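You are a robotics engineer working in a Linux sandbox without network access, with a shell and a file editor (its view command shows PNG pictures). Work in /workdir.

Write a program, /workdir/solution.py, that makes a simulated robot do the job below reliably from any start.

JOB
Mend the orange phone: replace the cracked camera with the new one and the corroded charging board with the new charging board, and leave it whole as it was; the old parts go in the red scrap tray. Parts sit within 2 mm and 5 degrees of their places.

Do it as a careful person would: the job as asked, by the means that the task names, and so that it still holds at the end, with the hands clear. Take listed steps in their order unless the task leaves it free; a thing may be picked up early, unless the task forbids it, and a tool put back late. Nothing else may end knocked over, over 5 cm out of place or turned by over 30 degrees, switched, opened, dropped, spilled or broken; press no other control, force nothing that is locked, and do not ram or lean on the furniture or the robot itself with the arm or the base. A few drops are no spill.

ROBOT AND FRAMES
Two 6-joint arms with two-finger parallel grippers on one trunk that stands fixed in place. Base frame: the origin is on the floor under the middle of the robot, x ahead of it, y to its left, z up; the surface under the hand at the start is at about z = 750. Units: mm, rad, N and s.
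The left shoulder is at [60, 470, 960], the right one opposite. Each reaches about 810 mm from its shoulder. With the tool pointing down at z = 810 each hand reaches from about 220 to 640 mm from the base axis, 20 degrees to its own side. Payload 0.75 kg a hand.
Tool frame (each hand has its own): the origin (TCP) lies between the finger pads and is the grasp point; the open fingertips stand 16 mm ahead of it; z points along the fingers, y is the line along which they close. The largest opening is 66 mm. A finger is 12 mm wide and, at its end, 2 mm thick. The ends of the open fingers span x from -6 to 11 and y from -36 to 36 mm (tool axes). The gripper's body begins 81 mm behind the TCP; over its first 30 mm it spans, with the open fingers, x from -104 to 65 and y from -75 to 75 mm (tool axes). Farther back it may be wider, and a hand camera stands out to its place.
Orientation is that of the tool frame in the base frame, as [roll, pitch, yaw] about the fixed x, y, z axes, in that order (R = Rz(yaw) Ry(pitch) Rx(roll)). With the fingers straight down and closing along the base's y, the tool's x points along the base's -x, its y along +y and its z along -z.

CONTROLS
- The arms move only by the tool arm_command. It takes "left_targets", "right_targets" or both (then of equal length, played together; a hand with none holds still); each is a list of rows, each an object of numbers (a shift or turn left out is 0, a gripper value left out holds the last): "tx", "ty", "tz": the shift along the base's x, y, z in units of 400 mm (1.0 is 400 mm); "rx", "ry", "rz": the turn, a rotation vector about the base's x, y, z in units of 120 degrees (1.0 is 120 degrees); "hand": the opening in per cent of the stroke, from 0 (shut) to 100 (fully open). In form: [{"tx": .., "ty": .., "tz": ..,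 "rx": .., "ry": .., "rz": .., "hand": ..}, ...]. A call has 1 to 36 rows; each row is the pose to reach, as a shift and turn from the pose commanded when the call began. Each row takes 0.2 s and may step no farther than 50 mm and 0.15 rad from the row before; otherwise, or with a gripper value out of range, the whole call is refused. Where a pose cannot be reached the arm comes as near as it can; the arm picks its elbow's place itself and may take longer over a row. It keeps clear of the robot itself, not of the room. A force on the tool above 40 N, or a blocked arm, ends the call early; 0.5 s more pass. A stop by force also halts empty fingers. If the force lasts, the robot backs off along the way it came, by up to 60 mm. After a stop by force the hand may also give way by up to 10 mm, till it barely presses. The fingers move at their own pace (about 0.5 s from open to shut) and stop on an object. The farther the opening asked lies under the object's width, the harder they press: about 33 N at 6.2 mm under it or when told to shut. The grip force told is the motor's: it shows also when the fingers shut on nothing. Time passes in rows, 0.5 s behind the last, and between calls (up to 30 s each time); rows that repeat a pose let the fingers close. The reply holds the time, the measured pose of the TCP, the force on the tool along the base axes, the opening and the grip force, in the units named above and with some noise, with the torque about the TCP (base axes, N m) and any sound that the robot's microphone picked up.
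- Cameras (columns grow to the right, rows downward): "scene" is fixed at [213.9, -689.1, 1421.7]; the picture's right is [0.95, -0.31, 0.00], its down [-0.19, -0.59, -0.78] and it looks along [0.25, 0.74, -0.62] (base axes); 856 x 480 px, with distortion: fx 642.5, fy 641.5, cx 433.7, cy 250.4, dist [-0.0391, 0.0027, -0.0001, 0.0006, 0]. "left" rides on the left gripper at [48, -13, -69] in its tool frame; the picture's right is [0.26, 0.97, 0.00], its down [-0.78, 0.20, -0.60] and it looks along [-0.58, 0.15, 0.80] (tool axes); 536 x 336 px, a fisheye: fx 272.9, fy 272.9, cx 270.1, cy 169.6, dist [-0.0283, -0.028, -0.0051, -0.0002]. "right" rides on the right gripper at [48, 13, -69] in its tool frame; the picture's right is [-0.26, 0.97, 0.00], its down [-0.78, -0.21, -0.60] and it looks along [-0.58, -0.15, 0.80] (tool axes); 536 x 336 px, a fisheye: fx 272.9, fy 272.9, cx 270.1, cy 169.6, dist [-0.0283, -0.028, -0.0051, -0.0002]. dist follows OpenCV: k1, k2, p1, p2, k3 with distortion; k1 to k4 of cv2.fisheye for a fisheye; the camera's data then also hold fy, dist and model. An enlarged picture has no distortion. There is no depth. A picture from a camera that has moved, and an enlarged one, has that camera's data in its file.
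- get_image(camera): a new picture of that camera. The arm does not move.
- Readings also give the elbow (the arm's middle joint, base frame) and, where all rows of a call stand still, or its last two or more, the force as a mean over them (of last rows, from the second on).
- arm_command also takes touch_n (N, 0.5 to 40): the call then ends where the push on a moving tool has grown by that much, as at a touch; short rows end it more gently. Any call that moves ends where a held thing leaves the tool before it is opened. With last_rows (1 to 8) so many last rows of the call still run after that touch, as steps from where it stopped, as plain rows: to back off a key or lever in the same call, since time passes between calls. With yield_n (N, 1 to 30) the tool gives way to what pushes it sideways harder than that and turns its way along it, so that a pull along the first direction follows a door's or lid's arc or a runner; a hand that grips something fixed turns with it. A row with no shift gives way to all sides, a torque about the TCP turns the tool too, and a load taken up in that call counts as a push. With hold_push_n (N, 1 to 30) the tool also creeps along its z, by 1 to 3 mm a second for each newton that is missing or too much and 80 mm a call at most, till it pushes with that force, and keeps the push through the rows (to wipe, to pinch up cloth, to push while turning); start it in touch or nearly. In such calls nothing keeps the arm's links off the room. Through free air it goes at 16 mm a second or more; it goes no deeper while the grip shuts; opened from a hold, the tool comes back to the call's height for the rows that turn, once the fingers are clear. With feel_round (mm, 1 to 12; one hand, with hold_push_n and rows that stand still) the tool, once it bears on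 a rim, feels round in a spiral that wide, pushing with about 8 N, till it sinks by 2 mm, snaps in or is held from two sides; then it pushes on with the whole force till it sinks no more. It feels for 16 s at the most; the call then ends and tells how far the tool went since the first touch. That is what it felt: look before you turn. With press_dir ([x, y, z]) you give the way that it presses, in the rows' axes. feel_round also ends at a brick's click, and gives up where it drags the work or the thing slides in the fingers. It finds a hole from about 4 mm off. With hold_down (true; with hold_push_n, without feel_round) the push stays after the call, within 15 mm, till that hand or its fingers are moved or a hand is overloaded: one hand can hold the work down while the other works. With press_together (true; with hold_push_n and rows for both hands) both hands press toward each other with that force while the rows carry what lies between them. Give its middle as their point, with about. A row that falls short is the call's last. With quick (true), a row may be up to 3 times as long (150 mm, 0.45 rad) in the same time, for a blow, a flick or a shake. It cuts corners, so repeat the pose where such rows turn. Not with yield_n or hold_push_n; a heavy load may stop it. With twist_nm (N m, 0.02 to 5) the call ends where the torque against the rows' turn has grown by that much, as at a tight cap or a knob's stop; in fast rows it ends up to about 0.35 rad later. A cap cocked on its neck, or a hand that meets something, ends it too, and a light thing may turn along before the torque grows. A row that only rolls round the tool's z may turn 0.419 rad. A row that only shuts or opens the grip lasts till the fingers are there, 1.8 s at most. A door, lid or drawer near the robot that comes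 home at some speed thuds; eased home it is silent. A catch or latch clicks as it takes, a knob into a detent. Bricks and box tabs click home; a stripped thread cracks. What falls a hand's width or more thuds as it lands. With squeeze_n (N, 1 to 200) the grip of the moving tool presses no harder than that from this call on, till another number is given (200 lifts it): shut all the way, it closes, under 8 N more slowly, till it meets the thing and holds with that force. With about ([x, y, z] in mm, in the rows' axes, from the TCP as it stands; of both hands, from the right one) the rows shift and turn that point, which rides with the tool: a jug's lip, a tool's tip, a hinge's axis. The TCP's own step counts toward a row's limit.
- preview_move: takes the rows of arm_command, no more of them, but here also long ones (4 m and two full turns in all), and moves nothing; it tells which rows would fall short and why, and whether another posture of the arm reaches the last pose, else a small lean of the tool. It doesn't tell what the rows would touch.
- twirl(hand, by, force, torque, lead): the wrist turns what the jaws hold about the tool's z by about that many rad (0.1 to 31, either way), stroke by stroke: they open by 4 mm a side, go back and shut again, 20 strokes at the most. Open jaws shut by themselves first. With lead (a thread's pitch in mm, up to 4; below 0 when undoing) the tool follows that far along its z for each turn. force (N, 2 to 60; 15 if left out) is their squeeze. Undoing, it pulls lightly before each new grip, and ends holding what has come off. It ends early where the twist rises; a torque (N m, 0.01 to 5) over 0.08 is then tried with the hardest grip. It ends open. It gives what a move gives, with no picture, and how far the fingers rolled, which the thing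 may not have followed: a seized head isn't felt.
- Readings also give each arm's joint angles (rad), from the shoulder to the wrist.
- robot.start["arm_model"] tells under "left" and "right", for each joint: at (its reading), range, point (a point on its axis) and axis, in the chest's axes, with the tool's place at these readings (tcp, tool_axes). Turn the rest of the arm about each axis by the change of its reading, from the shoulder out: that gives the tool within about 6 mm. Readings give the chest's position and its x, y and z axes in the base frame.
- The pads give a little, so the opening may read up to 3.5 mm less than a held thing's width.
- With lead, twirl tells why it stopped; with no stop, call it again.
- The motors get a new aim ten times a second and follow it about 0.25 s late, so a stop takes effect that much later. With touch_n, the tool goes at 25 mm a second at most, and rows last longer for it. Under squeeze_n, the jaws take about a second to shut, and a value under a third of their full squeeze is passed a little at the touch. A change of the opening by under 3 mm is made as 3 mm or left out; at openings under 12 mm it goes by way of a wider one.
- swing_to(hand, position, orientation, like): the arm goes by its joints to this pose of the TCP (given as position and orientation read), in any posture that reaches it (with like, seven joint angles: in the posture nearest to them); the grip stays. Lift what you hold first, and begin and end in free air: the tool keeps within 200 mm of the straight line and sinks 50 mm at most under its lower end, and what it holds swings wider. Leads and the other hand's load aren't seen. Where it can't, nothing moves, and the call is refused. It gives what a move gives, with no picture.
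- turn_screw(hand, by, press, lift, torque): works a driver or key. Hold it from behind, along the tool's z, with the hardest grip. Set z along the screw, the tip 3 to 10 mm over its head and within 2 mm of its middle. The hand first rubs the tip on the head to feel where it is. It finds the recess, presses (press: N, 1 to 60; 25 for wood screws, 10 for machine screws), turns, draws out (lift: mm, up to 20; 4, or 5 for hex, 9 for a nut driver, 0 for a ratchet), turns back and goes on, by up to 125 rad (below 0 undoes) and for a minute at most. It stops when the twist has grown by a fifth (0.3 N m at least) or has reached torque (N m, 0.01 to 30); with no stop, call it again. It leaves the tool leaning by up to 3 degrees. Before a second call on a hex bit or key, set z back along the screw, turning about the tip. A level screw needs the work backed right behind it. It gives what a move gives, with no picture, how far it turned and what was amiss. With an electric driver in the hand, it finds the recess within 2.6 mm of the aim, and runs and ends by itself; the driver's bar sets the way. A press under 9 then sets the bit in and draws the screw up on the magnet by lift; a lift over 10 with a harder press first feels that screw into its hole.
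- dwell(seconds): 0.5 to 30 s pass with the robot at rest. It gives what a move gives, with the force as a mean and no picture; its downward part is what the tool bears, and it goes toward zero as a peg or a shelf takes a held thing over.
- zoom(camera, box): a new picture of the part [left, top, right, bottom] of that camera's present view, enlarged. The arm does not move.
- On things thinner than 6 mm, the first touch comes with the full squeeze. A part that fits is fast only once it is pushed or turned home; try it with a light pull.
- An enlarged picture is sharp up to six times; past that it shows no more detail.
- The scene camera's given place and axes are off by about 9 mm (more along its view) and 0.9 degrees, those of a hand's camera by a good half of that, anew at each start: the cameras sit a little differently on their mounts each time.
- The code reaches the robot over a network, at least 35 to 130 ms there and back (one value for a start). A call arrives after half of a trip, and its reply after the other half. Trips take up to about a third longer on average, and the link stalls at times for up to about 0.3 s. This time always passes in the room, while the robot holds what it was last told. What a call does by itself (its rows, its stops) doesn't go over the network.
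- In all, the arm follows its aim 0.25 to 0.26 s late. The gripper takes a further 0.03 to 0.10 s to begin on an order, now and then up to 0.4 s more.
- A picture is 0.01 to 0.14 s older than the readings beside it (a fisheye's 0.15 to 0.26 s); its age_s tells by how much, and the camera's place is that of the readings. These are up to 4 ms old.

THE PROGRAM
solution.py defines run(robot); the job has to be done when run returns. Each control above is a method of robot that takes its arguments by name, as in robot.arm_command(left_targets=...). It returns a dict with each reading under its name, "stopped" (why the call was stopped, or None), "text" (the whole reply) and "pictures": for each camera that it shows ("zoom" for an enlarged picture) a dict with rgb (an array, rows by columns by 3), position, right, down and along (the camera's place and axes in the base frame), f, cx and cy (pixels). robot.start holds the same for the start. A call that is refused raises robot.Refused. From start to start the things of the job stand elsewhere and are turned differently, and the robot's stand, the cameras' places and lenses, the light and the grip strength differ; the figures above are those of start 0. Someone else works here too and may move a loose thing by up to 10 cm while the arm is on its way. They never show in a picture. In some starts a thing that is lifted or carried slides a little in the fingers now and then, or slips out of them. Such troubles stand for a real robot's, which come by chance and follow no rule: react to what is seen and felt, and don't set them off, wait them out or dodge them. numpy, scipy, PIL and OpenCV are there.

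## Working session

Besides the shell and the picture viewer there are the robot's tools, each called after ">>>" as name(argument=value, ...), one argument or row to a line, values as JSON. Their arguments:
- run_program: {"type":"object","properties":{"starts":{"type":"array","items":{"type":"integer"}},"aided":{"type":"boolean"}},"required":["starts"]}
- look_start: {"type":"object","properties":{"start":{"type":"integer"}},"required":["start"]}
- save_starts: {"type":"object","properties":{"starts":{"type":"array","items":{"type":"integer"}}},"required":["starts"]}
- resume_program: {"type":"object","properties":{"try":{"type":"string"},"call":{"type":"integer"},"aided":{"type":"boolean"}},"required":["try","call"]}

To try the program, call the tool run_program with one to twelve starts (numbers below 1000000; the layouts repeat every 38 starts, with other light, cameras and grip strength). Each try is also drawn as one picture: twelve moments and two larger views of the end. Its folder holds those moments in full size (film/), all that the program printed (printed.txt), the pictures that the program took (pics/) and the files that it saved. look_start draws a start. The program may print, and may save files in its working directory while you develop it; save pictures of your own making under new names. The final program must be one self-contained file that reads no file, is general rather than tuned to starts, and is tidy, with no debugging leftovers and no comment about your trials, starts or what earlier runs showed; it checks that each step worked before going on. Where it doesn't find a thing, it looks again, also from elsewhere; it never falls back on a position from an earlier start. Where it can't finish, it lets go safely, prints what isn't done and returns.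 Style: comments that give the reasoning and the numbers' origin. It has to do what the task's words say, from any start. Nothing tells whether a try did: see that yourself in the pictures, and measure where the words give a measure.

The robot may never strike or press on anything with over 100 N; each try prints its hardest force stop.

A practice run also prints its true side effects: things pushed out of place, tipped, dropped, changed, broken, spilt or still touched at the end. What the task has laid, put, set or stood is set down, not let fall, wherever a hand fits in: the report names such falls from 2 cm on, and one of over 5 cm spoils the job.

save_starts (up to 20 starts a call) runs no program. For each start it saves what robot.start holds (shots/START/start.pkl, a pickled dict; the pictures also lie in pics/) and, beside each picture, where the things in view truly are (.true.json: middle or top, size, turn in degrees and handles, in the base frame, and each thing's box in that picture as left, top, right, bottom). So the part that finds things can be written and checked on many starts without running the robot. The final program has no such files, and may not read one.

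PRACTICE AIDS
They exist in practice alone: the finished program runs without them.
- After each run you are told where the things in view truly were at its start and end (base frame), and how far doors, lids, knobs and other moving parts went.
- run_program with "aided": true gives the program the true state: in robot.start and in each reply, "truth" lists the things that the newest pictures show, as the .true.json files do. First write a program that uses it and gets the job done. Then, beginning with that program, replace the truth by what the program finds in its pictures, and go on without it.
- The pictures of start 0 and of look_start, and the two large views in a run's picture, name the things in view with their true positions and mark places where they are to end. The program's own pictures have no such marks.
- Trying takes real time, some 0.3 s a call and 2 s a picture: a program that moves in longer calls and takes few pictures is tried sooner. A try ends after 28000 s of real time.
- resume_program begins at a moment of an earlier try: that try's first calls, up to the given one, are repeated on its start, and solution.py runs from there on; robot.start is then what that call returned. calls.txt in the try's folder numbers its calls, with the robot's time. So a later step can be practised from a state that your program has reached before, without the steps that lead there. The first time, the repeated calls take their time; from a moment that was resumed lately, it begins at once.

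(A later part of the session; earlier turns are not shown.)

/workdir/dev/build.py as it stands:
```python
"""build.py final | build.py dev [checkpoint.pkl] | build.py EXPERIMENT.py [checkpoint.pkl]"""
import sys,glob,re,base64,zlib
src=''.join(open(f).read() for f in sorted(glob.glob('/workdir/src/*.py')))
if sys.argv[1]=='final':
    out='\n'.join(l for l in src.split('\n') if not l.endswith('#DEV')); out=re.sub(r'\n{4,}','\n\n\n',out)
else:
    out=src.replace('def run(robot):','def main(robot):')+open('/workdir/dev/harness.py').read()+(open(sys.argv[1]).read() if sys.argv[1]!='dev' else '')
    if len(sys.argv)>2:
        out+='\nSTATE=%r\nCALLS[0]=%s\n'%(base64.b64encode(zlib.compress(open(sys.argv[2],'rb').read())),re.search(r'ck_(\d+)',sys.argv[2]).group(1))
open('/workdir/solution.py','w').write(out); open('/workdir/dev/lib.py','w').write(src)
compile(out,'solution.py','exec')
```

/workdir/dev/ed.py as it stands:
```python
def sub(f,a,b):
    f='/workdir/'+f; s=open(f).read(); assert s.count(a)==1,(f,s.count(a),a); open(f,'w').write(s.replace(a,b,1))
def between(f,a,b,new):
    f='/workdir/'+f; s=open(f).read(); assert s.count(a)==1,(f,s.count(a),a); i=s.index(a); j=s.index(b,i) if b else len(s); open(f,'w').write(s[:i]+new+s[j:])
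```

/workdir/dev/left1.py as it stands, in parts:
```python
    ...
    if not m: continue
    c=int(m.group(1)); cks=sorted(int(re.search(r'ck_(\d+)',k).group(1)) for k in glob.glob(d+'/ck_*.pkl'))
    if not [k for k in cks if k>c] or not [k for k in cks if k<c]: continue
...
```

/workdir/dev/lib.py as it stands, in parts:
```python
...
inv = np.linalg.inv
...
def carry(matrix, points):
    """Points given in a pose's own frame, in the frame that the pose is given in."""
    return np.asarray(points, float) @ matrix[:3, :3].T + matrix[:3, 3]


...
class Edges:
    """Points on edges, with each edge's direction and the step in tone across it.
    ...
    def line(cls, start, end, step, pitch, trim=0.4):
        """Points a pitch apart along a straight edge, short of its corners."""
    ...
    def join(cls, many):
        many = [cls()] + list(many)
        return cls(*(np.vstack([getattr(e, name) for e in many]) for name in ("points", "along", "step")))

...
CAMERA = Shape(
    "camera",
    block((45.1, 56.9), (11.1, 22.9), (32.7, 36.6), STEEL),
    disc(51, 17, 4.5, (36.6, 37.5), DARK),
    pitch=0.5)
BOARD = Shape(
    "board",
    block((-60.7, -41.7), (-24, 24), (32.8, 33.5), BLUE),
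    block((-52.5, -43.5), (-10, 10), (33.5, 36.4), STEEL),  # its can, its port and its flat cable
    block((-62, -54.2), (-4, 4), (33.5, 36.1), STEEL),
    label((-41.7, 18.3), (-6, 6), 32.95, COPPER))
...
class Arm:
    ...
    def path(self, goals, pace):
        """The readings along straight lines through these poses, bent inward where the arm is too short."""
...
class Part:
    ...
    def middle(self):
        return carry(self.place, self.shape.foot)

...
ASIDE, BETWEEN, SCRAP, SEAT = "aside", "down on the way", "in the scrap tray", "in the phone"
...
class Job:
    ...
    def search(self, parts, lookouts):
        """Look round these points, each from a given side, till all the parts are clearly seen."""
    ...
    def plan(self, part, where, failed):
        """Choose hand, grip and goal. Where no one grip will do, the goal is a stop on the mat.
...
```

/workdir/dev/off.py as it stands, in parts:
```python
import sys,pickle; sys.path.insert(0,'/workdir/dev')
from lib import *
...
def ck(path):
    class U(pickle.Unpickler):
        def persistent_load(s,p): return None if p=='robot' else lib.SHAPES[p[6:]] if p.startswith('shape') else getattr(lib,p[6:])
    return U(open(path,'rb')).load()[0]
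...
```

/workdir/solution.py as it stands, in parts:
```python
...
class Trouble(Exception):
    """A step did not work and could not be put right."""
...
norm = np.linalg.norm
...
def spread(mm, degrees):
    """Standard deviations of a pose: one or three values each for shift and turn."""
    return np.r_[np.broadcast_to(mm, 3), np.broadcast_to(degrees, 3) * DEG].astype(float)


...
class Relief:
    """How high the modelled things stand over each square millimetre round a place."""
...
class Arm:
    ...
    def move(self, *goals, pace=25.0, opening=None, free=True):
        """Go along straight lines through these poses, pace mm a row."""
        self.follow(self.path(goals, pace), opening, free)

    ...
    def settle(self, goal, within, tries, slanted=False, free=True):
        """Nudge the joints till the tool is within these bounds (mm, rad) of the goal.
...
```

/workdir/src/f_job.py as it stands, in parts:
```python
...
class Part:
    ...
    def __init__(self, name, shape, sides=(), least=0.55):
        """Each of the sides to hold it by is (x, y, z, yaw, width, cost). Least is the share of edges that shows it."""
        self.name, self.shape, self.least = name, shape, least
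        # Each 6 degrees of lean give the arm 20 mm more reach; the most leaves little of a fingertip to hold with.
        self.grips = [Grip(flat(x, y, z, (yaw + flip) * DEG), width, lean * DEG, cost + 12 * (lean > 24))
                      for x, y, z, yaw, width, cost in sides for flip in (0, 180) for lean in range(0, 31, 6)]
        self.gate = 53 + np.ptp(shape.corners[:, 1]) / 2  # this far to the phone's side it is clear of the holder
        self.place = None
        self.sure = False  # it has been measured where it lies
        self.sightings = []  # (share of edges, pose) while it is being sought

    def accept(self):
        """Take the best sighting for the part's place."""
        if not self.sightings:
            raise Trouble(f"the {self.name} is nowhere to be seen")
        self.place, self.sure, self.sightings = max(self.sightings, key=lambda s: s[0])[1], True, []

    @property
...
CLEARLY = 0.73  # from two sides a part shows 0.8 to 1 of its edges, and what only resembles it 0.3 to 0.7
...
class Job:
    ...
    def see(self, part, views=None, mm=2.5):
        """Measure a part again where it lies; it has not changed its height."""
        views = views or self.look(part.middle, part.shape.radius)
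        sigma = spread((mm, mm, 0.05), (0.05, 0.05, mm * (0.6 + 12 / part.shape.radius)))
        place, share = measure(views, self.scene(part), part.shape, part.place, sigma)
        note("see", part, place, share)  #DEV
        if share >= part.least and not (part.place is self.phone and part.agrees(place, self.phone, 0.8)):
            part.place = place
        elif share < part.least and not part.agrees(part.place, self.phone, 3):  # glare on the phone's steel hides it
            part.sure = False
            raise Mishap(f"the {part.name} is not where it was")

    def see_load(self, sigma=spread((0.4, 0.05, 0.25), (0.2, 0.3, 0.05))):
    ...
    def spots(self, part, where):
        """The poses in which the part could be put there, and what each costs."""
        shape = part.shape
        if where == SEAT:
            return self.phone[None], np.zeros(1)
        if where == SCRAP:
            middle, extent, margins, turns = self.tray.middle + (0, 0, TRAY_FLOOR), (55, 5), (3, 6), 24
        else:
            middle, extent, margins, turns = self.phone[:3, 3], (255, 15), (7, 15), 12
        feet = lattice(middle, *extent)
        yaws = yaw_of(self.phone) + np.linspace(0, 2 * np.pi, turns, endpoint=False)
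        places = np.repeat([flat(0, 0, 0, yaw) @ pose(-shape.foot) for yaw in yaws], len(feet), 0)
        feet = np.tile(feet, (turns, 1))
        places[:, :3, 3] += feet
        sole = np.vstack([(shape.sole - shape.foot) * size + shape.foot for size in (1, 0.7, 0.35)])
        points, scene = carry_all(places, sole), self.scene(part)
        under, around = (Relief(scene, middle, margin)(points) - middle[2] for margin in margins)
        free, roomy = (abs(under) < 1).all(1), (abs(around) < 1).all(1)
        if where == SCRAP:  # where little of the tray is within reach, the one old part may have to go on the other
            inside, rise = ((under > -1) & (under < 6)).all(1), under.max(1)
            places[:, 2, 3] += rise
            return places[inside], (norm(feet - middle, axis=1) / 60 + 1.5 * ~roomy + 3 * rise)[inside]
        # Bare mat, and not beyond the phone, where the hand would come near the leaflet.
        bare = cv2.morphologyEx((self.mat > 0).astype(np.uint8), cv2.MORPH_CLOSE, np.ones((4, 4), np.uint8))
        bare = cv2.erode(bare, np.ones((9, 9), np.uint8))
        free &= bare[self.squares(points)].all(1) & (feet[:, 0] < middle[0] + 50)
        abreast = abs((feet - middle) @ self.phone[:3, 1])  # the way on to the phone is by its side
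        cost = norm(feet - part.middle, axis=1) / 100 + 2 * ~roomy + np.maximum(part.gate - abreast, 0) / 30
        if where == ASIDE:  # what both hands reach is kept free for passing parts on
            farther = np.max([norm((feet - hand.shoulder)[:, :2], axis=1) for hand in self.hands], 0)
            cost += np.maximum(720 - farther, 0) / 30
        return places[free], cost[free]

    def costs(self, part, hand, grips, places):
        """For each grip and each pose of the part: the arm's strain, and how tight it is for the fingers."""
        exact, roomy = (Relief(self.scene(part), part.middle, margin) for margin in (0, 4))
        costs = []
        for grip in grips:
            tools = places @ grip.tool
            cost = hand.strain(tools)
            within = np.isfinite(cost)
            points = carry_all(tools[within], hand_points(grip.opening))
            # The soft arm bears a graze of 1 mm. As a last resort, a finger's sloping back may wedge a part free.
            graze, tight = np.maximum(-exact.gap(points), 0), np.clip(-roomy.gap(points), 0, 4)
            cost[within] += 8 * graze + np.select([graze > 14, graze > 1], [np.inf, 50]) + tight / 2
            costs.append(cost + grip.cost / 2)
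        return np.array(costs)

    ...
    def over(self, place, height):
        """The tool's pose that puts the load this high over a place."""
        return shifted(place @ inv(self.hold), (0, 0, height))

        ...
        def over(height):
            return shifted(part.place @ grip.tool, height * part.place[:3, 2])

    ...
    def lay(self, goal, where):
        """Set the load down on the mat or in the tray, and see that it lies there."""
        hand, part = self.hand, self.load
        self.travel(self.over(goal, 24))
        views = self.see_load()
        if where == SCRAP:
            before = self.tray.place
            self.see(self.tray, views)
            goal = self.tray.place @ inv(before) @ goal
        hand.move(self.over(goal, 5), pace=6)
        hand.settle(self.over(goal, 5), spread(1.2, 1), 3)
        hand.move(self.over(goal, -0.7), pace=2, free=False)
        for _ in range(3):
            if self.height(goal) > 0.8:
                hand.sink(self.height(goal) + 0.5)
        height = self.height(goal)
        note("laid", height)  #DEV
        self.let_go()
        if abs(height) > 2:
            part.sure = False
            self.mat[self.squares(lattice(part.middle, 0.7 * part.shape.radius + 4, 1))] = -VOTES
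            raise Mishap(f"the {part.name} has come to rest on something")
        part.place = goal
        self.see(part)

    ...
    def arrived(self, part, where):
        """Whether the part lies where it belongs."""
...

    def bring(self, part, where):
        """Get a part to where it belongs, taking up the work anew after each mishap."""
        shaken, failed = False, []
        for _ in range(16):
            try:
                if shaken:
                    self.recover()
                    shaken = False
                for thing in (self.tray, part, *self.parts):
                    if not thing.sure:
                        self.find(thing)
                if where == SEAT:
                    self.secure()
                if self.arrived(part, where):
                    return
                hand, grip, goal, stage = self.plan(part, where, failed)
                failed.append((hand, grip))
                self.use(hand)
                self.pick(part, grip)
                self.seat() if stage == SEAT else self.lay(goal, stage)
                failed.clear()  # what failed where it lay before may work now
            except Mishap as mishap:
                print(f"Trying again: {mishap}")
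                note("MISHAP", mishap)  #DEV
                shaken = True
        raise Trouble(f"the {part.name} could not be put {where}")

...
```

```bash
cd /workdir && cp /tmp/solution_final_v3.py solution.py && cat > dev/trayplan.py <<'E'
"""clearance between the two old parts in the tray, as planned from logged checkpoints"""
import sys,glob,re,os; sys.path.insert(0,'/workdir/dev')
from off import *
import lib
from scipy.spatial.distance import cdist
seen={}
for d in sorted(glob.glob('/workdir/runs/*/'),reverse=True):
    s=int(re.search(r'start(\d+)',d).group(1)); L=s%38
    if L in seen: continue
    for p in sorted(glob.glob(d+'ck_*.pkl'),key=lambda p:int(re.search(r'ck_(\d+)',p).group(1))):
        try: j=ck(p)
        except Exception as e: break
        if j.cover.place is not j.phone and j.old_camera.place is j.phone: seen[L]=(d,p); break
def dense(shape,place):
    return carry(place,Edges.join(Edges.line(a,b,(0,0,0),0.5,0) for r in shape.rims for a,b in zip(r,np.roll(r,1,0))).points)[:,:2]
for L,(d,p) in sorted(seen.items()):
    j=ck(p); out=[]
    try:
        for part in (j.old_camera,j.old_board):
            for _ in range(3):
                hand,grip,goal,stage=j.plan(part,SCRAP,[])
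                part.place=goal; j.hand=hand
                lean=np.degrees(np.arccos(-(goal@grip.tool)[2,2]))
                if stage==SCRAP: break
                out.append('relay')
            out.append(f'{hand.side[0]} lean {lean:.0f} z {part.middle[2]:.0f}')
            if part is j.old_camera: j.new_camera.place=j.phone
        c=cdist(dense(CAMERA,j.old_camera.place),dense(BOARD,j.old_board.place)).min()
        w=[(np.array([45.5,57.5])-abs(carry(inv(j.tray.place)@q.place,q.shape.corners))[:,:2]).min() for q in (j.old_camera,j.old_board)]
        print(L,d[14:-1],f'gap {c:.1f} walls {w[0]:.1f} {w[1]:.1f}',out,flush=True)
    except Exception as e: print(L,d,'ERR',repr(e))
E
time python3 dev/trayplan.py | tee /tmp/tray0.txt
```

```text
0 /workdir/runs/041_start228/ ERR AttributeError("'Part' object has no attribute 'gate'")
1 050_start2015 gap 1.7 walls 15.2 7.0 ['r lean 18 z 4', 'r lean 24 z 4']
2 048_start1028 gap 6.8 walls 17.1 6.1 ['r lean 24 z 4', 'relay', 'l lean 12 z 4']
3 /workdir/runs/041_start231/ ERR AttributeError("'Part' object has no attribute 'gate'")
4 038_start194 gap 7.9 walls 14.4 9.7 ['r lean 6 z 4', 'r lean 12 z 4']
5 041_start233 gap 7.0 walls 11.0 3.9 ['r lean 6 z 4', 'r lean 6 z 4']
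6 044_start234 gap 5.9 walls 13.0 6.8 ['r lean 6 z 4', 'r lean 12 z 4']
7 044_start235 gap 5.7 walls 7.7 13.2 ['r lean 12 z 4', 'r lean 18 z 4']
8 048_start1034 gap 6.9 walls 12.4 7.3 ['r lean 18 z 4', 'relay', 'l lean 6 z 4']
9 044_start237 gap 6.9 walls 17.1 6.1 ['r lean 24 z 4', 'relay', 'l lean 6 z 4']
10 044_start238 gap 6.9 walls 12.5 7.2 ['r lean 18 z 4', 'relay', 'l lean 6 z 4']
11 044_start239 gap 7.0 walls 14.4 6.1 ['r lean 12 z 4', 'r lean 18 z 4']
12 044_start240 gap 9.0 walls 14.2 6.1 ['r lean 18 z 4', 'relay', 'l lean 24 z 4']
13 044_start241 gap 7.7 walls 14.4 6.1 ['r lean 24 z 4', 'relay', 'l lean 24 z 4']
14 044_start242 gap 6.9 walls 17.1 6.1 ['r lean 24 z 4', 'relay', 'l lean 6 z 4']
15 048_start1041 gap 6.8 walls 17.1 6.1 ['r lean 24 z 4', 'relay', 'l lean 6 z 4']
16 /workdir/runs/040_start206/ ERR AttributeError("'Part' object has no attribute 'gate'")
17 /workdir/runs/037_start93/ ERR AttributeError("'Part' object has no attribute 'gate'")
18 /workdir/runs/041_start94/ ERR AttributeError("'Part' object has no attribute 'gate'")
19 /workdir/runs/037_start95/ ERR AttributeError("'Part' object has no attribute 'gate'")
20 037_start96 gap 8.4 walls 7.4 4.9 ['r lean 12 z 4', 'r lean 18 z 4']
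21 038_start211 gap 6.1 walls 11.6 5.8 ['r lean 0 z 4', 'r lean 6 z 4']
22 037_start98 gap 7.7 walls 14.2 7.0 ['r lean 12 z 4', 'r lean 18 z 4']
23 040_start99 gap 7.5 walls 24.6 3.4 ['r lean 0 z 4', 'r lean 0 z 4']
24 /workdir/runs/037_start100/ ERR AttributeError("'Part' object has no attribute 'gate'")
25 /workdir/runs/037_start101/ ERR AttributeError("'Part' object has no attribute 'gate'")
26 037_start102 gap 6.7 walls 8.2 12.4 ['r lean 6 z 4', 'r lean 18 z 4']
27 038_start217 gap 5.7 walls 12.6 11.0 ['r lean 6 z 4', 'r lean 12 z 4']
28 /workdir/runs/040_start104/ ERR AttributeError("'Part' object has no attribute 'gate'")
29 /workdir/runs/036_start67/ ERR AttributeError("'Part' object has no attribute 'gate'")
30 048_start1018 gap 5.7 walls 7.5 7.0 ['r lean 0 z 4', 'r lean 6 z 4']
31 048_start1019 gap 6.9 walls 17.1 6.1 ['r lean 24 z 4', 'relay', 'l lean 12 z 4']
32 048_start1020 gap 30.5 walls 16.3 7.9 ['r lean 24 z 4', 'relay', 'l lean 6 z 4']
33 048_start1021 gap 7.1 walls 14.5 6.1 ['r lean 12 z 4', 'r lean 18 z 4']
34 048_start1022 gap 7.0 walls 14.4 6.0 ['r lean 18 z 4', 'r lean 24 z 4']
35 048_start1023 gap 6.9 walls 17.1 6.1 ['r lean 24 z 4', 'relay', 'l lean 6 z 4']
36 048_start1024 gap 11.7 walls 8.2 7.3 ['r lean 18 z 4', 'relay', 'l lean 6 z 4']
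37 048_start37 gap 5.7 walls 14.9 5.8 ['r lean 18 z 4', 'r lean 24 z 4']
real	1m36.896s
user	1m31.385s
sys	0m5.485s
```

```bash
cd /workdir && cat > /tmp/e.py <<'E'
import sys; sys.path.insert(0,'/workdir/dev')
from ed import *
f='src/f_job.py'
sub(f,'''        if where == SCRAP:  # where little of the tray is within reach, the one old part may have to go on the other
            inside, rise = ((under > -1) & (under < 6)).all(1), under.max(1)
            places[:, 2, 3] += rise
            return places[inside], (norm(feet - middle, axis=1) / 60 + 1.5 * ~roomy + 3 * rise)[inside]
''','''        if where == SCRAP:  # where little of the tray is within reach, the one old part may have to go on the other
            inside, rise = ((under > -1) & (under < 6)).all(1), under.max(1)
            places[:, 2, 3] += rise
            # A far arm lands up to 3 mm off, and a board that brushes the camera can tip it on edge.
            other = self.old_camera if part is self.old_board else self.old_board
            crowding = np.clip(other.shape.radius + 9 - norm(points - other.middle, axis=2).min(1), 0, 5)
            return places[inside], (norm(feet - middle, axis=1) / 60 + 1.5 * ~roomy + crowding + 3 * rise)[inside]
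''')
E
python3 /tmp/e.py; python3 dev/build.py dev; cp /tmp/solution_final_v3.py solution.py
sed -i 's/^    j=ck(p); out=\[\]/    j=ck(p); out=[]\n    for q in j.parts: q.gate=53+np.ptp(q.shape.corners[:,1])\/2/' dev/trayplan.py; time python3 dev/trayplan.py | tee /tmp/tray1.txt
```

```text
0 041_start228 gap 12.5 walls 17.1 6.1 ['r lean 24 z 4', 'relay', 'l lean 12 z 4']
1 050_start2015 gap 1.7 walls 15.2 7.0 ['r lean 18 z 4', 'r lean 24 z 4']
2 048_start1028 gap 12.5 walls 17.1 6.1 ['r lean 24 z 4', 'relay', 'l lean 12 z 4']
3 041_start231 gap 5.7 walls 15.7 5.9 ['relay', 'l lean 18 z 4', 'relay', 'l lean 24 z 4']
4 038_start194 gap 10.4 walls 14.4 5.2 ['r lean 6 z 4', 'r lean 12 z 4']
5 041_start233 gap 7.0 walls 11.0 3.9 ['r lean 6 z 4', 'r lean 6 z 4']
6 044_start234 gap 8.2 walls 13.0 4.5 ['r lean 6 z 4', 'r lean 12 z 4']
7 044_start235 gap 9.3 walls 7.7 10.7 ['r lean 12 z 4', 'r lean 24 z 4']
8 048_start1034 gap 9.3 walls 12.4 6.1 ['r lean 18 z 4', 'relay', 'l lean 6 z 4']
9 044_start237 gap 12.6 walls 17.1 6.0 ['r lean 24 z 4', 'relay', 'l lean 12 z 4']
10 044_start238 gap 9.3 walls 12.5 6.0 ['r lean 18 z 4', 'relay', 'l lean 6 z 4']
11 044_start239 gap 10.5 walls 14.4 2.9 ['r lean 12 z 4', 'r lean 18 z 4']
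12 044_start240 gap 13.3 walls 14.2 2.7 ['r lean 18 z 4', 'relay', 'l lean 24 z 4']
13 044_start241 gap 14.5 walls 14.4 2.7 ['r lean 24 z 4', 'relay', 'l lean 24 z 4']
14 044_start242 gap 12.5 walls 17.1 6.1 ['r lean 24 z 4', 'relay', 'l lean 12 z 4']
15 048_start1041 gap 12.5 walls 17.1 6.1 ['r lean 24 z 4', 'relay', 'l lean 12 z 4']
16 040_start206 gap 9.4 walls 12.4 6.1 ['r lean 18 z 4', 'relay', 'l lean 6 z 4']
17 037_start93 gap 30.3 walls 12.3 7.8 ['r lean 18 z 4', 'relay', 'l lean 0 z 4']
18 041_start94 gap 10.6 walls 13.9 7.1 ['r lean 18 z 4', 'r lean 24 z 4']
19 037_start95 gap 29.3 walls 9.9 6.5 ['r lean 12 z 4', 'relay', 'l lean 6 z 4']
20 037_start96 gap 15.2 walls 7.4 3.4 ['r lean 12 z 4', 'r lean 18 z 4']
21 038_start211 gap 11.0 walls 11.6 7.2 ['r lean 0 z 4', 'r lean 6 z 4']
22 037_start98 gap 7.7 walls 14.2 7.0 ['r lean 12 z 4', 'r lean 18 z 4']
23 040_start99 gap 8.9 walls 24.6 4.1 ['r lean 0 z 4', 'r lean 6 z 4']
24 037_start100 gap 16.4 walls 7.6 6.7 ['r lean 18 z 4', 'relay', 'l lean 6 z 4']
25 037_start101 gap 13.5 walls 10.6 5.0 ['r lean 18 z 4', 'r lean 30 z 4']
26 037_start102 gap 9.2 walls 8.2 12.2 ['r lean 6 z 4', 'r lean 18 z 4']
27 038_start217 gap 9.3 walls 12.6 9.4 ['r lean 6 z 4', 'r lean 12 z 4']
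28 040_start104 gap 16.8 walls 15.4 3.7 ['r lean 24 z 4', 'relay', 'l lean 18 z 4']
29 036_start67 gap 12.8 walls 14.0 3.2 ['r lean 24 z 4', 'r lean 30 z 4']
30 048_start1018 gap 10.0 walls 7.5 6.0 ['r lean 0 z 4', 'r lean 6 z 4']
31 048_start1019 gap 12.6 walls 17.1 6.0 ['r lean 24 z 4', 'relay', 'l lean 12 z 4']
32 048_start1020 gap 30.5 walls 16.3 7.9 ['r lean 24 z 4', 'relay', 'l lean 6 z 4']
33 048_start1021 gap 10.6 walls 14.5 2.8 ['r lean 12 z 4', 'r lean 18 z 4']
34 048_start1022 gap 10.6 walls 14.4 3.1 ['r lean 18 z 4', 'r lean 24 z 4']
35 048_start1023 gap 12.5 walls 17.1 6.0 ['r lean 24 z 4', 'relay', 'l lean 12 z 4']
36 048_start1024 gap 11.7 walls 8.2 7.3 ['r lean 18 z 4', 'relay', 'l lean 6 z 4']
37 048_start37 gap 19.6 walls 14.9 5.3 ['r lean 18 z 4', 'relay', 'l lean 6 z 4']
real	2m21.558s
user	2m10.395s
sys	0m11.001s
```

```bash
cd /workdir && cp /tmp/src_bak14/f_job.py src/f_job.py && cat > /tmp/e.py <<'E'
import sys; sys.path.insert(0,'/workdir/dev')
from ed import *
f='src/f_job.py'
sub(f,"(55, 5), (3, 6), 24","(55, 5), (5, 7), 24")
E
python3 /tmp/e.py; python3 dev/build.py dev; cp /tmp/solution_final_v3.py solution.py; time python3 dev/trayplan.py | tee /tmp/tray2.txt
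```

```text
0 041_start228 gap 6.9 walls 17.1 6.1 ['r lean 24 z 4', 'relay', 'l lean 6 z 4']
1 050_start2015 gap 4.8 walls 15.2 4.8 ['r lean 18 z 4', 'r lean 24 z 8']
2 048_start1028 gap 6.8 walls 17.1 6.1 ['r lean 24 z 4', 'relay', 'l lean 12 z 4']
3 041_start231 gap 5.7 walls 15.7 5.9 ['relay', 'l lean 18 z 4', 'relay', 'l lean 24 z 4']
4 038_start194 gap 7.9 walls 14.4 9.7 ['r lean 6 z 4', 'r lean 12 z 4']
5 041_start233 gap 5.9 walls 11.0 8.2 ['r lean 6 z 4', 'r lean 18 z 4']
6 044_start234 gap 8.7 walls 13.0 8.4 ['r lean 6 z 4', 'r lean 12 z 4']
7 044_start235 gap 9.3 walls 7.7 10.7 ['r lean 12 z 4', 'r lean 24 z 4']
8 048_start1034 gap 8.2 walls 12.4 7.3 ['r lean 18 z 4', 'relay', 'l lean 6 z 4']
9 044_start237 gap 6.9 walls 17.1 6.1 ['r lean 24 z 4', 'relay', 'l lean 6 z 4']
10 044_start238 gap 9.9 walls 12.5 9.7 ['r lean 18 z 4', 'relay', 'l lean 12 z 4']
11 044_start239 gap 7.9 walls 14.4 9.7 ['r lean 12 z 4', 'r lean 18 z 4']
12 044_start240 gap 4.2 walls 14.2 6.1 ['r lean 18 z 4', 'relay', 'l lean 24 z 4']
13 044_start241 gap 5.1 walls 14.4 6.1 ['r lean 24 z 4', 'relay', 'l lean 24 z 4']
14 044_start242 gap 6.9 walls 17.1 6.1 ['r lean 24 z 4', 'relay', 'l lean 6 z 4']
15 048_start1041 gap 6.8 walls 17.1 6.1 ['r lean 24 z 4', 'relay', 'l lean 6 z 4']
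16 040_start206 gap 8.2 walls 12.4 7.2 ['r lean 18 z 4', 'relay', 'l lean 6 z 4']
17 037_start93 gap 7.7 walls 12.3 7.8 ['r lean 18 z 4', 'r lean 24 z 4']
18 041_start94 gap 6.1 walls 13.9 10.1 ['r lean 18 z 4', 'r lean 24 z 4']
19 037_start95 gap 22.2 walls 9.9 6.7 ['r lean 12 z 4', 'relay', 'l lean 6 z 4']
20 037_start96 gap 7.6 walls 10.6 6.7 ['r lean 12 z 4', 'r lean 24 z 4']
21 038_start211 gap 6.7 walls 11.6 7.6 ['r lean 0 z 4', 'r lean 6 z 4']
22 037_start98 gap 7.7 walls 14.2 7.0 ['r lean 12 z 4', 'r lean 18 z 4']
23 040_start99 gap 11.9 walls 24.6 7.6 ['r lean 0 z 4', 'relay', 'r lean 12 z 4']
24 037_start100 gap 23.4 walls 7.6 6.7 ['r lean 18 z 4', 'relay', 'l lean 6 z 4']
25 037_start101 gap 0.0 walls 10.6 5.2 ['r lean 18 z 4', 'r lean 24 z 9']
26 037_start102 gap 6.7 walls 8.2 12.4 ['r lean 6 z 4', 'r lean 18 z 4']
27 038_start217 gap 8.1 walls 12.6 7.5 ['r lean 6 z 4', 'r lean 12 z 4']
28 040_start104 gap 27.1 walls 15.4 8.2 ['r lean 24 z 4', 'relay', 'l lean 24 z 4']
29 036_start67 gap 8.3 walls 14.0 6.4 ['r lean 24 z 4', 'r lean 30 z 4']
30 048_start1018 gap 5.7 walls 8.5 6.0 ['r lean 0 z 4', 'r lean 6 z 4']
31 048_start1019 gap 9.0 walls 17.1 6.0 ['r lean 24 z 4', 'relay', 'l lean 12 z 4']
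32 048_start1020 gap 30.5 walls 16.3 7.9 ['r lean 24 z 4', 'relay', 'l lean 6 z 4']
33 048_start1021 gap 7.9 walls 14.5 9.7 ['r lean 12 z 4', 'r lean 18 z 4']
34 048_start1022 gap 7.9 walls 14.4 9.6 ['r lean 18 z 4', 'r lean 24 z 4']
35 048_start1023 gap 6.9 walls 17.1 6.1 ['r lean 24 z 4', 'relay', 'l lean 6 z 4']
36 048_start1024 gap 8.1 walls 8.2 6.9 ['r lean 18 z 4', 'relay', 'l lean 6 z 4']
37 048_start37 gap 27.6 walls 14.9 8.7 ['r lean 18 z 4', 'relay', 'l lean 6 z 4']
real	1m58.765s
user	1m51.577s
sys	0m7.218s
```

```bash
cd /workdir && cp /tmp/src_bak14/f_job.py src/f_job.py && cat > /tmp/e.py <<'E'
import sys; sys.path.insert(0,'/workdir/dev')
from ed import *
f='src/f_job.py'
sub(f,'''            places[:, 2, 3] += rise
            return places[inside], (norm(feet - middle, axis=1) / 60 + 1.5 * ~roomy + 3 * rise)[inside]
''','''            places[:, 2, 3] += rise
            cost = norm(feet - middle, axis=1) / 60 + 1.5 * ~roomy + 3 * rise
            if part is self.old_camera and self.old_board.place is self.phone:
                cost += 2 * (self.reserved(self.old_board)(points) > 0).any(1)
            return places[inside], cost[inside]
''')
sub(f,'''    def costs(self, part, hand, grips, places):
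''','''    def reserved(self, part):
        """The room that a part will want in the tray, with 6 mm to spare: a far arm lands 3 mm off."""
        places, liking = self.spots(part, SCRAP)
        costs = np.min([self.costs(part, hand, part.grips, places) for hand in self.hands], (0, 1)) + liking
        return Relief([(part.shape, places[k]) for k in costs.argsort()[:1]], self.tray.middle, 6)

    def costs(self, part, hand, grips, places):
''')
E
python3 /tmp/e.py; python3 dev/build.py dev; cp /tmp/solution_final_v3.py solution.py; time python3 dev/trayplan.py | tee /tmp/tray3.txt
```

```text
0 041_start228 gap 6.5 walls 17.1 7.3 ['r lean 24 z 4', 'relay', 'l lean 6 z 4']
1 050_start2015 gap 1.7 walls 15.2 7.0 ['r lean 18 z 4', 'r lean 24 z 4']
2 048_start1028 gap 10.4 walls 17.1 6.1 ['r lean 24 z 4', 'relay', 'l lean 12 z 4']
3 041_start231 gap 5.7 walls 15.7 5.9 ['relay', 'l lean 18 z 4', 'relay', 'l lean 24 z 4']
4 038_start194 gap 7.5 walls 17.4 8.8 ['r lean 12 z 4', 'r lean 6 z 4']
5 041_start233 gap 7.2 walls 8.7 5.2 ['r lean 6 z 4', 'r lean 6 z 4']
6 044_start234 gap 11.3 walls 11.3 6.4 ['r lean 6 z 4', 'r lean 6 z 4']
7 044_start235 gap 5.7 walls 7.7 13.2 ['r lean 12 z 4', 'r lean 18 z 4']
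8 048_start1034 gap 9.3 walls 17.1 6.1 ['r lean 24 z 4', 'relay', 'l lean 6 z 4']
9 044_start237 gap 6.5 walls 17.1 7.3 ['r lean 24 z 4', 'relay', 'l lean 6 z 4']
10 044_start238 gap 11.7 walls 8.3 7.2 ['r lean 18 z 4', 'relay', 'l lean 6 z 4']
11 044_start239 gap 10.3 walls 22.2 8.8 ['r lean 18 z 4', 'r lean 18 z 4']
12 044_start240 gap 9.0 walls 14.2 6.1 ['r lean 18 z 4', 'relay', 'l lean 24 z 4']
13 044_start241 gap 10.4 walls 17.2 3.1 ['r lean 24 z 4', 'relay', 'l lean 24 z 4']
14 044_start242 gap 9.3 walls 17.1 6.1 ['r lean 24 z 4', 'relay', 'l lean 6 z 4']
15 048_start1041 gap 6.5 walls 17.1 7.4 ['r lean 24 z 4', 'relay', 'l lean 6 z 4']
16 040_start206 gap 9.3 walls 17.1 6.1 ['r lean 24 z 4', 'relay', 'l lean 6 z 4']
17 037_start93 gap 7.7 walls 12.3 7.8 ['r lean 18 z 4', 'r lean 24 z 4']
18 041_start94 gap 5.5 walls 16.7 5.6 ['r lean 18 z 4', 'relay', 'l lean 6 z 4']
19 037_start95 gap 3.5 walls 9.9 3.7 ['r lean 12 z 4', 'r lean 18 z 4']
20 037_start96 gap 8.4 walls 7.4 4.9 ['r lean 12 z 4', 'r lean 18 z 4']
21 038_start211 gap 7.5 walls 17.4 7.9 ['r lean 6 z 4', 'r lean 6 z 4']
22 037_start98 gap 7.7 walls 14.2 7.0 ['r lean 12 z 4', 'r lean 18 z 4']
23 040_start99 gap 10.0 walls 18.3 9.6 ['r lean 6 z 4', 'r lean 0 z 4']
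24 037_start100 gap 16.4 walls 7.6 6.7 ['r lean 18 z 4', 'relay', 'l lean 6 z 4']
25 037_start101 gap 0.1 walls 15.4 3.2 ['r lean 24 z 4', 'r lean 24 z 9']
26 037_start102 gap 7.5 walls 17.9 10.6 ['r lean 18 z 4', 'r lean 12 z 4']
27 038_start217 gap 6.6 walls 27.5 5.3 ['r lean 12 z 4', 'r lean 6 z 4']
28 040_start104 gap 16.8 walls 15.4 3.7 ['r lean 24 z 4', 'relay', 'l lean 18 z 4']
29 036_start67 gap 8.3 walls 14.0 6.4 ['r lean 24 z 4', 'r lean 30 z 4']
30 048_start1018 gap 9.5 walls 10.9 6.5 ['r lean 6 z 4', 'r lean 6 z 4']
31 048_start1019 gap 6.8 walls 12.3 5.3 ['r lean 24 z 4', 'relay', 'l lean 12 z 4']
32 048_start1020 gap 30.5 walls 16.3 7.9 ['r lean 24 z 4', 'relay', 'l lean 6 z 4']
33 048_start1021 gap 5.7 walls 12.4 2.8 ['r lean 12 z 4', 'r lean 18 z 4']
34 048_start1022 gap 7.0 walls 14.4 6.0 ['r lean 18 z 4', 'r lean 24 z 4']
35 048_start1023 gap 9.3 walls 17.1 6.1 ['r lean 24 z 4', 'relay', 'l lean 6 z 4']
36 048_start1024 gap 11.7 walls 8.2 7.3 ['r lean 18 z 4', 'relay', 'l lean 6 z 4']
37 048_start37 gap 5.7 walls 14.9 5.8 ['r lean 18 z 4', 'r lean 24 z 4']
real	2m22.864s
user	2m14.027s
sys	0m8.852s
```

```bash
cd /workdir && cp /tmp/src_bak14/f_job.py src/f_job.py && cat > /tmp/e.py <<'E'
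import sys; sys.path.insert(0,'/workdir/dev')
from ed import *
f='src/f_job.py'
sub(f,'''        hand.move(self.over(goal, 5), pace=6)
        hand.settle(self.over(goal, 5), spread(1.2, 1), 3)
''','''        poised = self.over(goal, 8)  # corrections are made clear of a neighbour in the tray, which is 5 mm high
        hand.move(poised, pace=6)
        hand.settle(poised, spread(1.2, 1), 3)
''')
sub(f,'''        self.sure = False  # it has been measured where it lies
''','''        self.sure = False  # it has been measured where it lies
        self.share = 0.0  # of its edges, when it was last sought
''')
sub(f,'''        self.place, self.sure, self.sightings = max(self.sightings, key=lambda s: s[0])[1], True, []
''','''        self.share, self.place = max(self.sightings, key=lambda s: s[0])
        self.sure, self.sightings = True, []
''')
sub(f,'''    def bring(self, part, where):
        """Get a part to where it belongs, taking up the work anew after each mishap."""
''','''    def bring(self, part, where, wary=False):
        """Get a part to where it belongs, taking up the work anew after each mishap.

        Wary is for a part that should be there already: it is fetched only if it clearly lies elsewhere.
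        """
''')
sub(f,'''                if self.arrived(part, where):
                    return
''','''                if self.arrived(part, where):
                    return
                if wary and part.share < CLEARLY:
                    raise Trouble(f"the {part.name} was put {where}, but cannot be made out there now")
''')
sub(f,'''            part.sure = False
            self.bring(part, SCRAP)
''','''            part.sure = False
            self.bring(part, SCRAP, wary=True)
''')
E
python3 /tmp/e.py; diff /tmp/src_bak14/f_job.py src/f_job.py; cp -r src /tmp/src_bak15; python3 dev/build.py final; cp solution.py /tmp/solution_final_v4.py; grep -n -i -E "#DEV|note\(|truth|pickle|open\(" solution.py; awk 'length>120' solution.py | wc -l
```

```text
29a30
>         self.share = 0.0  # of its edges, when it was last sought
36c37,38
<         self.place, self.sure, self.sightings = max(self.sightings, key=lambda s: s[0])[1], True, []
---
>         self.share, self.place = max(self.sightings, key=lambda s: s[0])
>         self.sure, self.sightings = True, []
497,498c499,501
<         hand.move(self.over(goal, 5), pace=6)
<         hand.settle(self.over(goal, 5), spread(1.2, 1), 3)
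---
>         poised = self.over(goal, 8)  # corrections are made clear of a neighbour in the tray, which is 5 mm high
>         hand.move(poised, pace=6)
>         hand.settle(poised, spread(1.2, 1), 3)
636,637c639,643
<     def bring(self, part, where):
<         """Get a part to where it belongs, taking up the work anew after each mishap."""
---
>     def bring(self, part, where, wary=False):
>         """Get a part to where it belongs, taking up the work anew after each mishap.
> 
>         Wary is for a part that should be there already: it is fetched only if it clearly lies elsewhere.
>         """
650a657,658
>                 if wary and part.share < CLEARLY:
>                     raise Trouble(f"the {part.name} was put {where}, but cannot be made out there now")
680c688
<             self.bring(part, SCRAP)
---
>             self.bring(part, SCRAP, wary=True)
0
```

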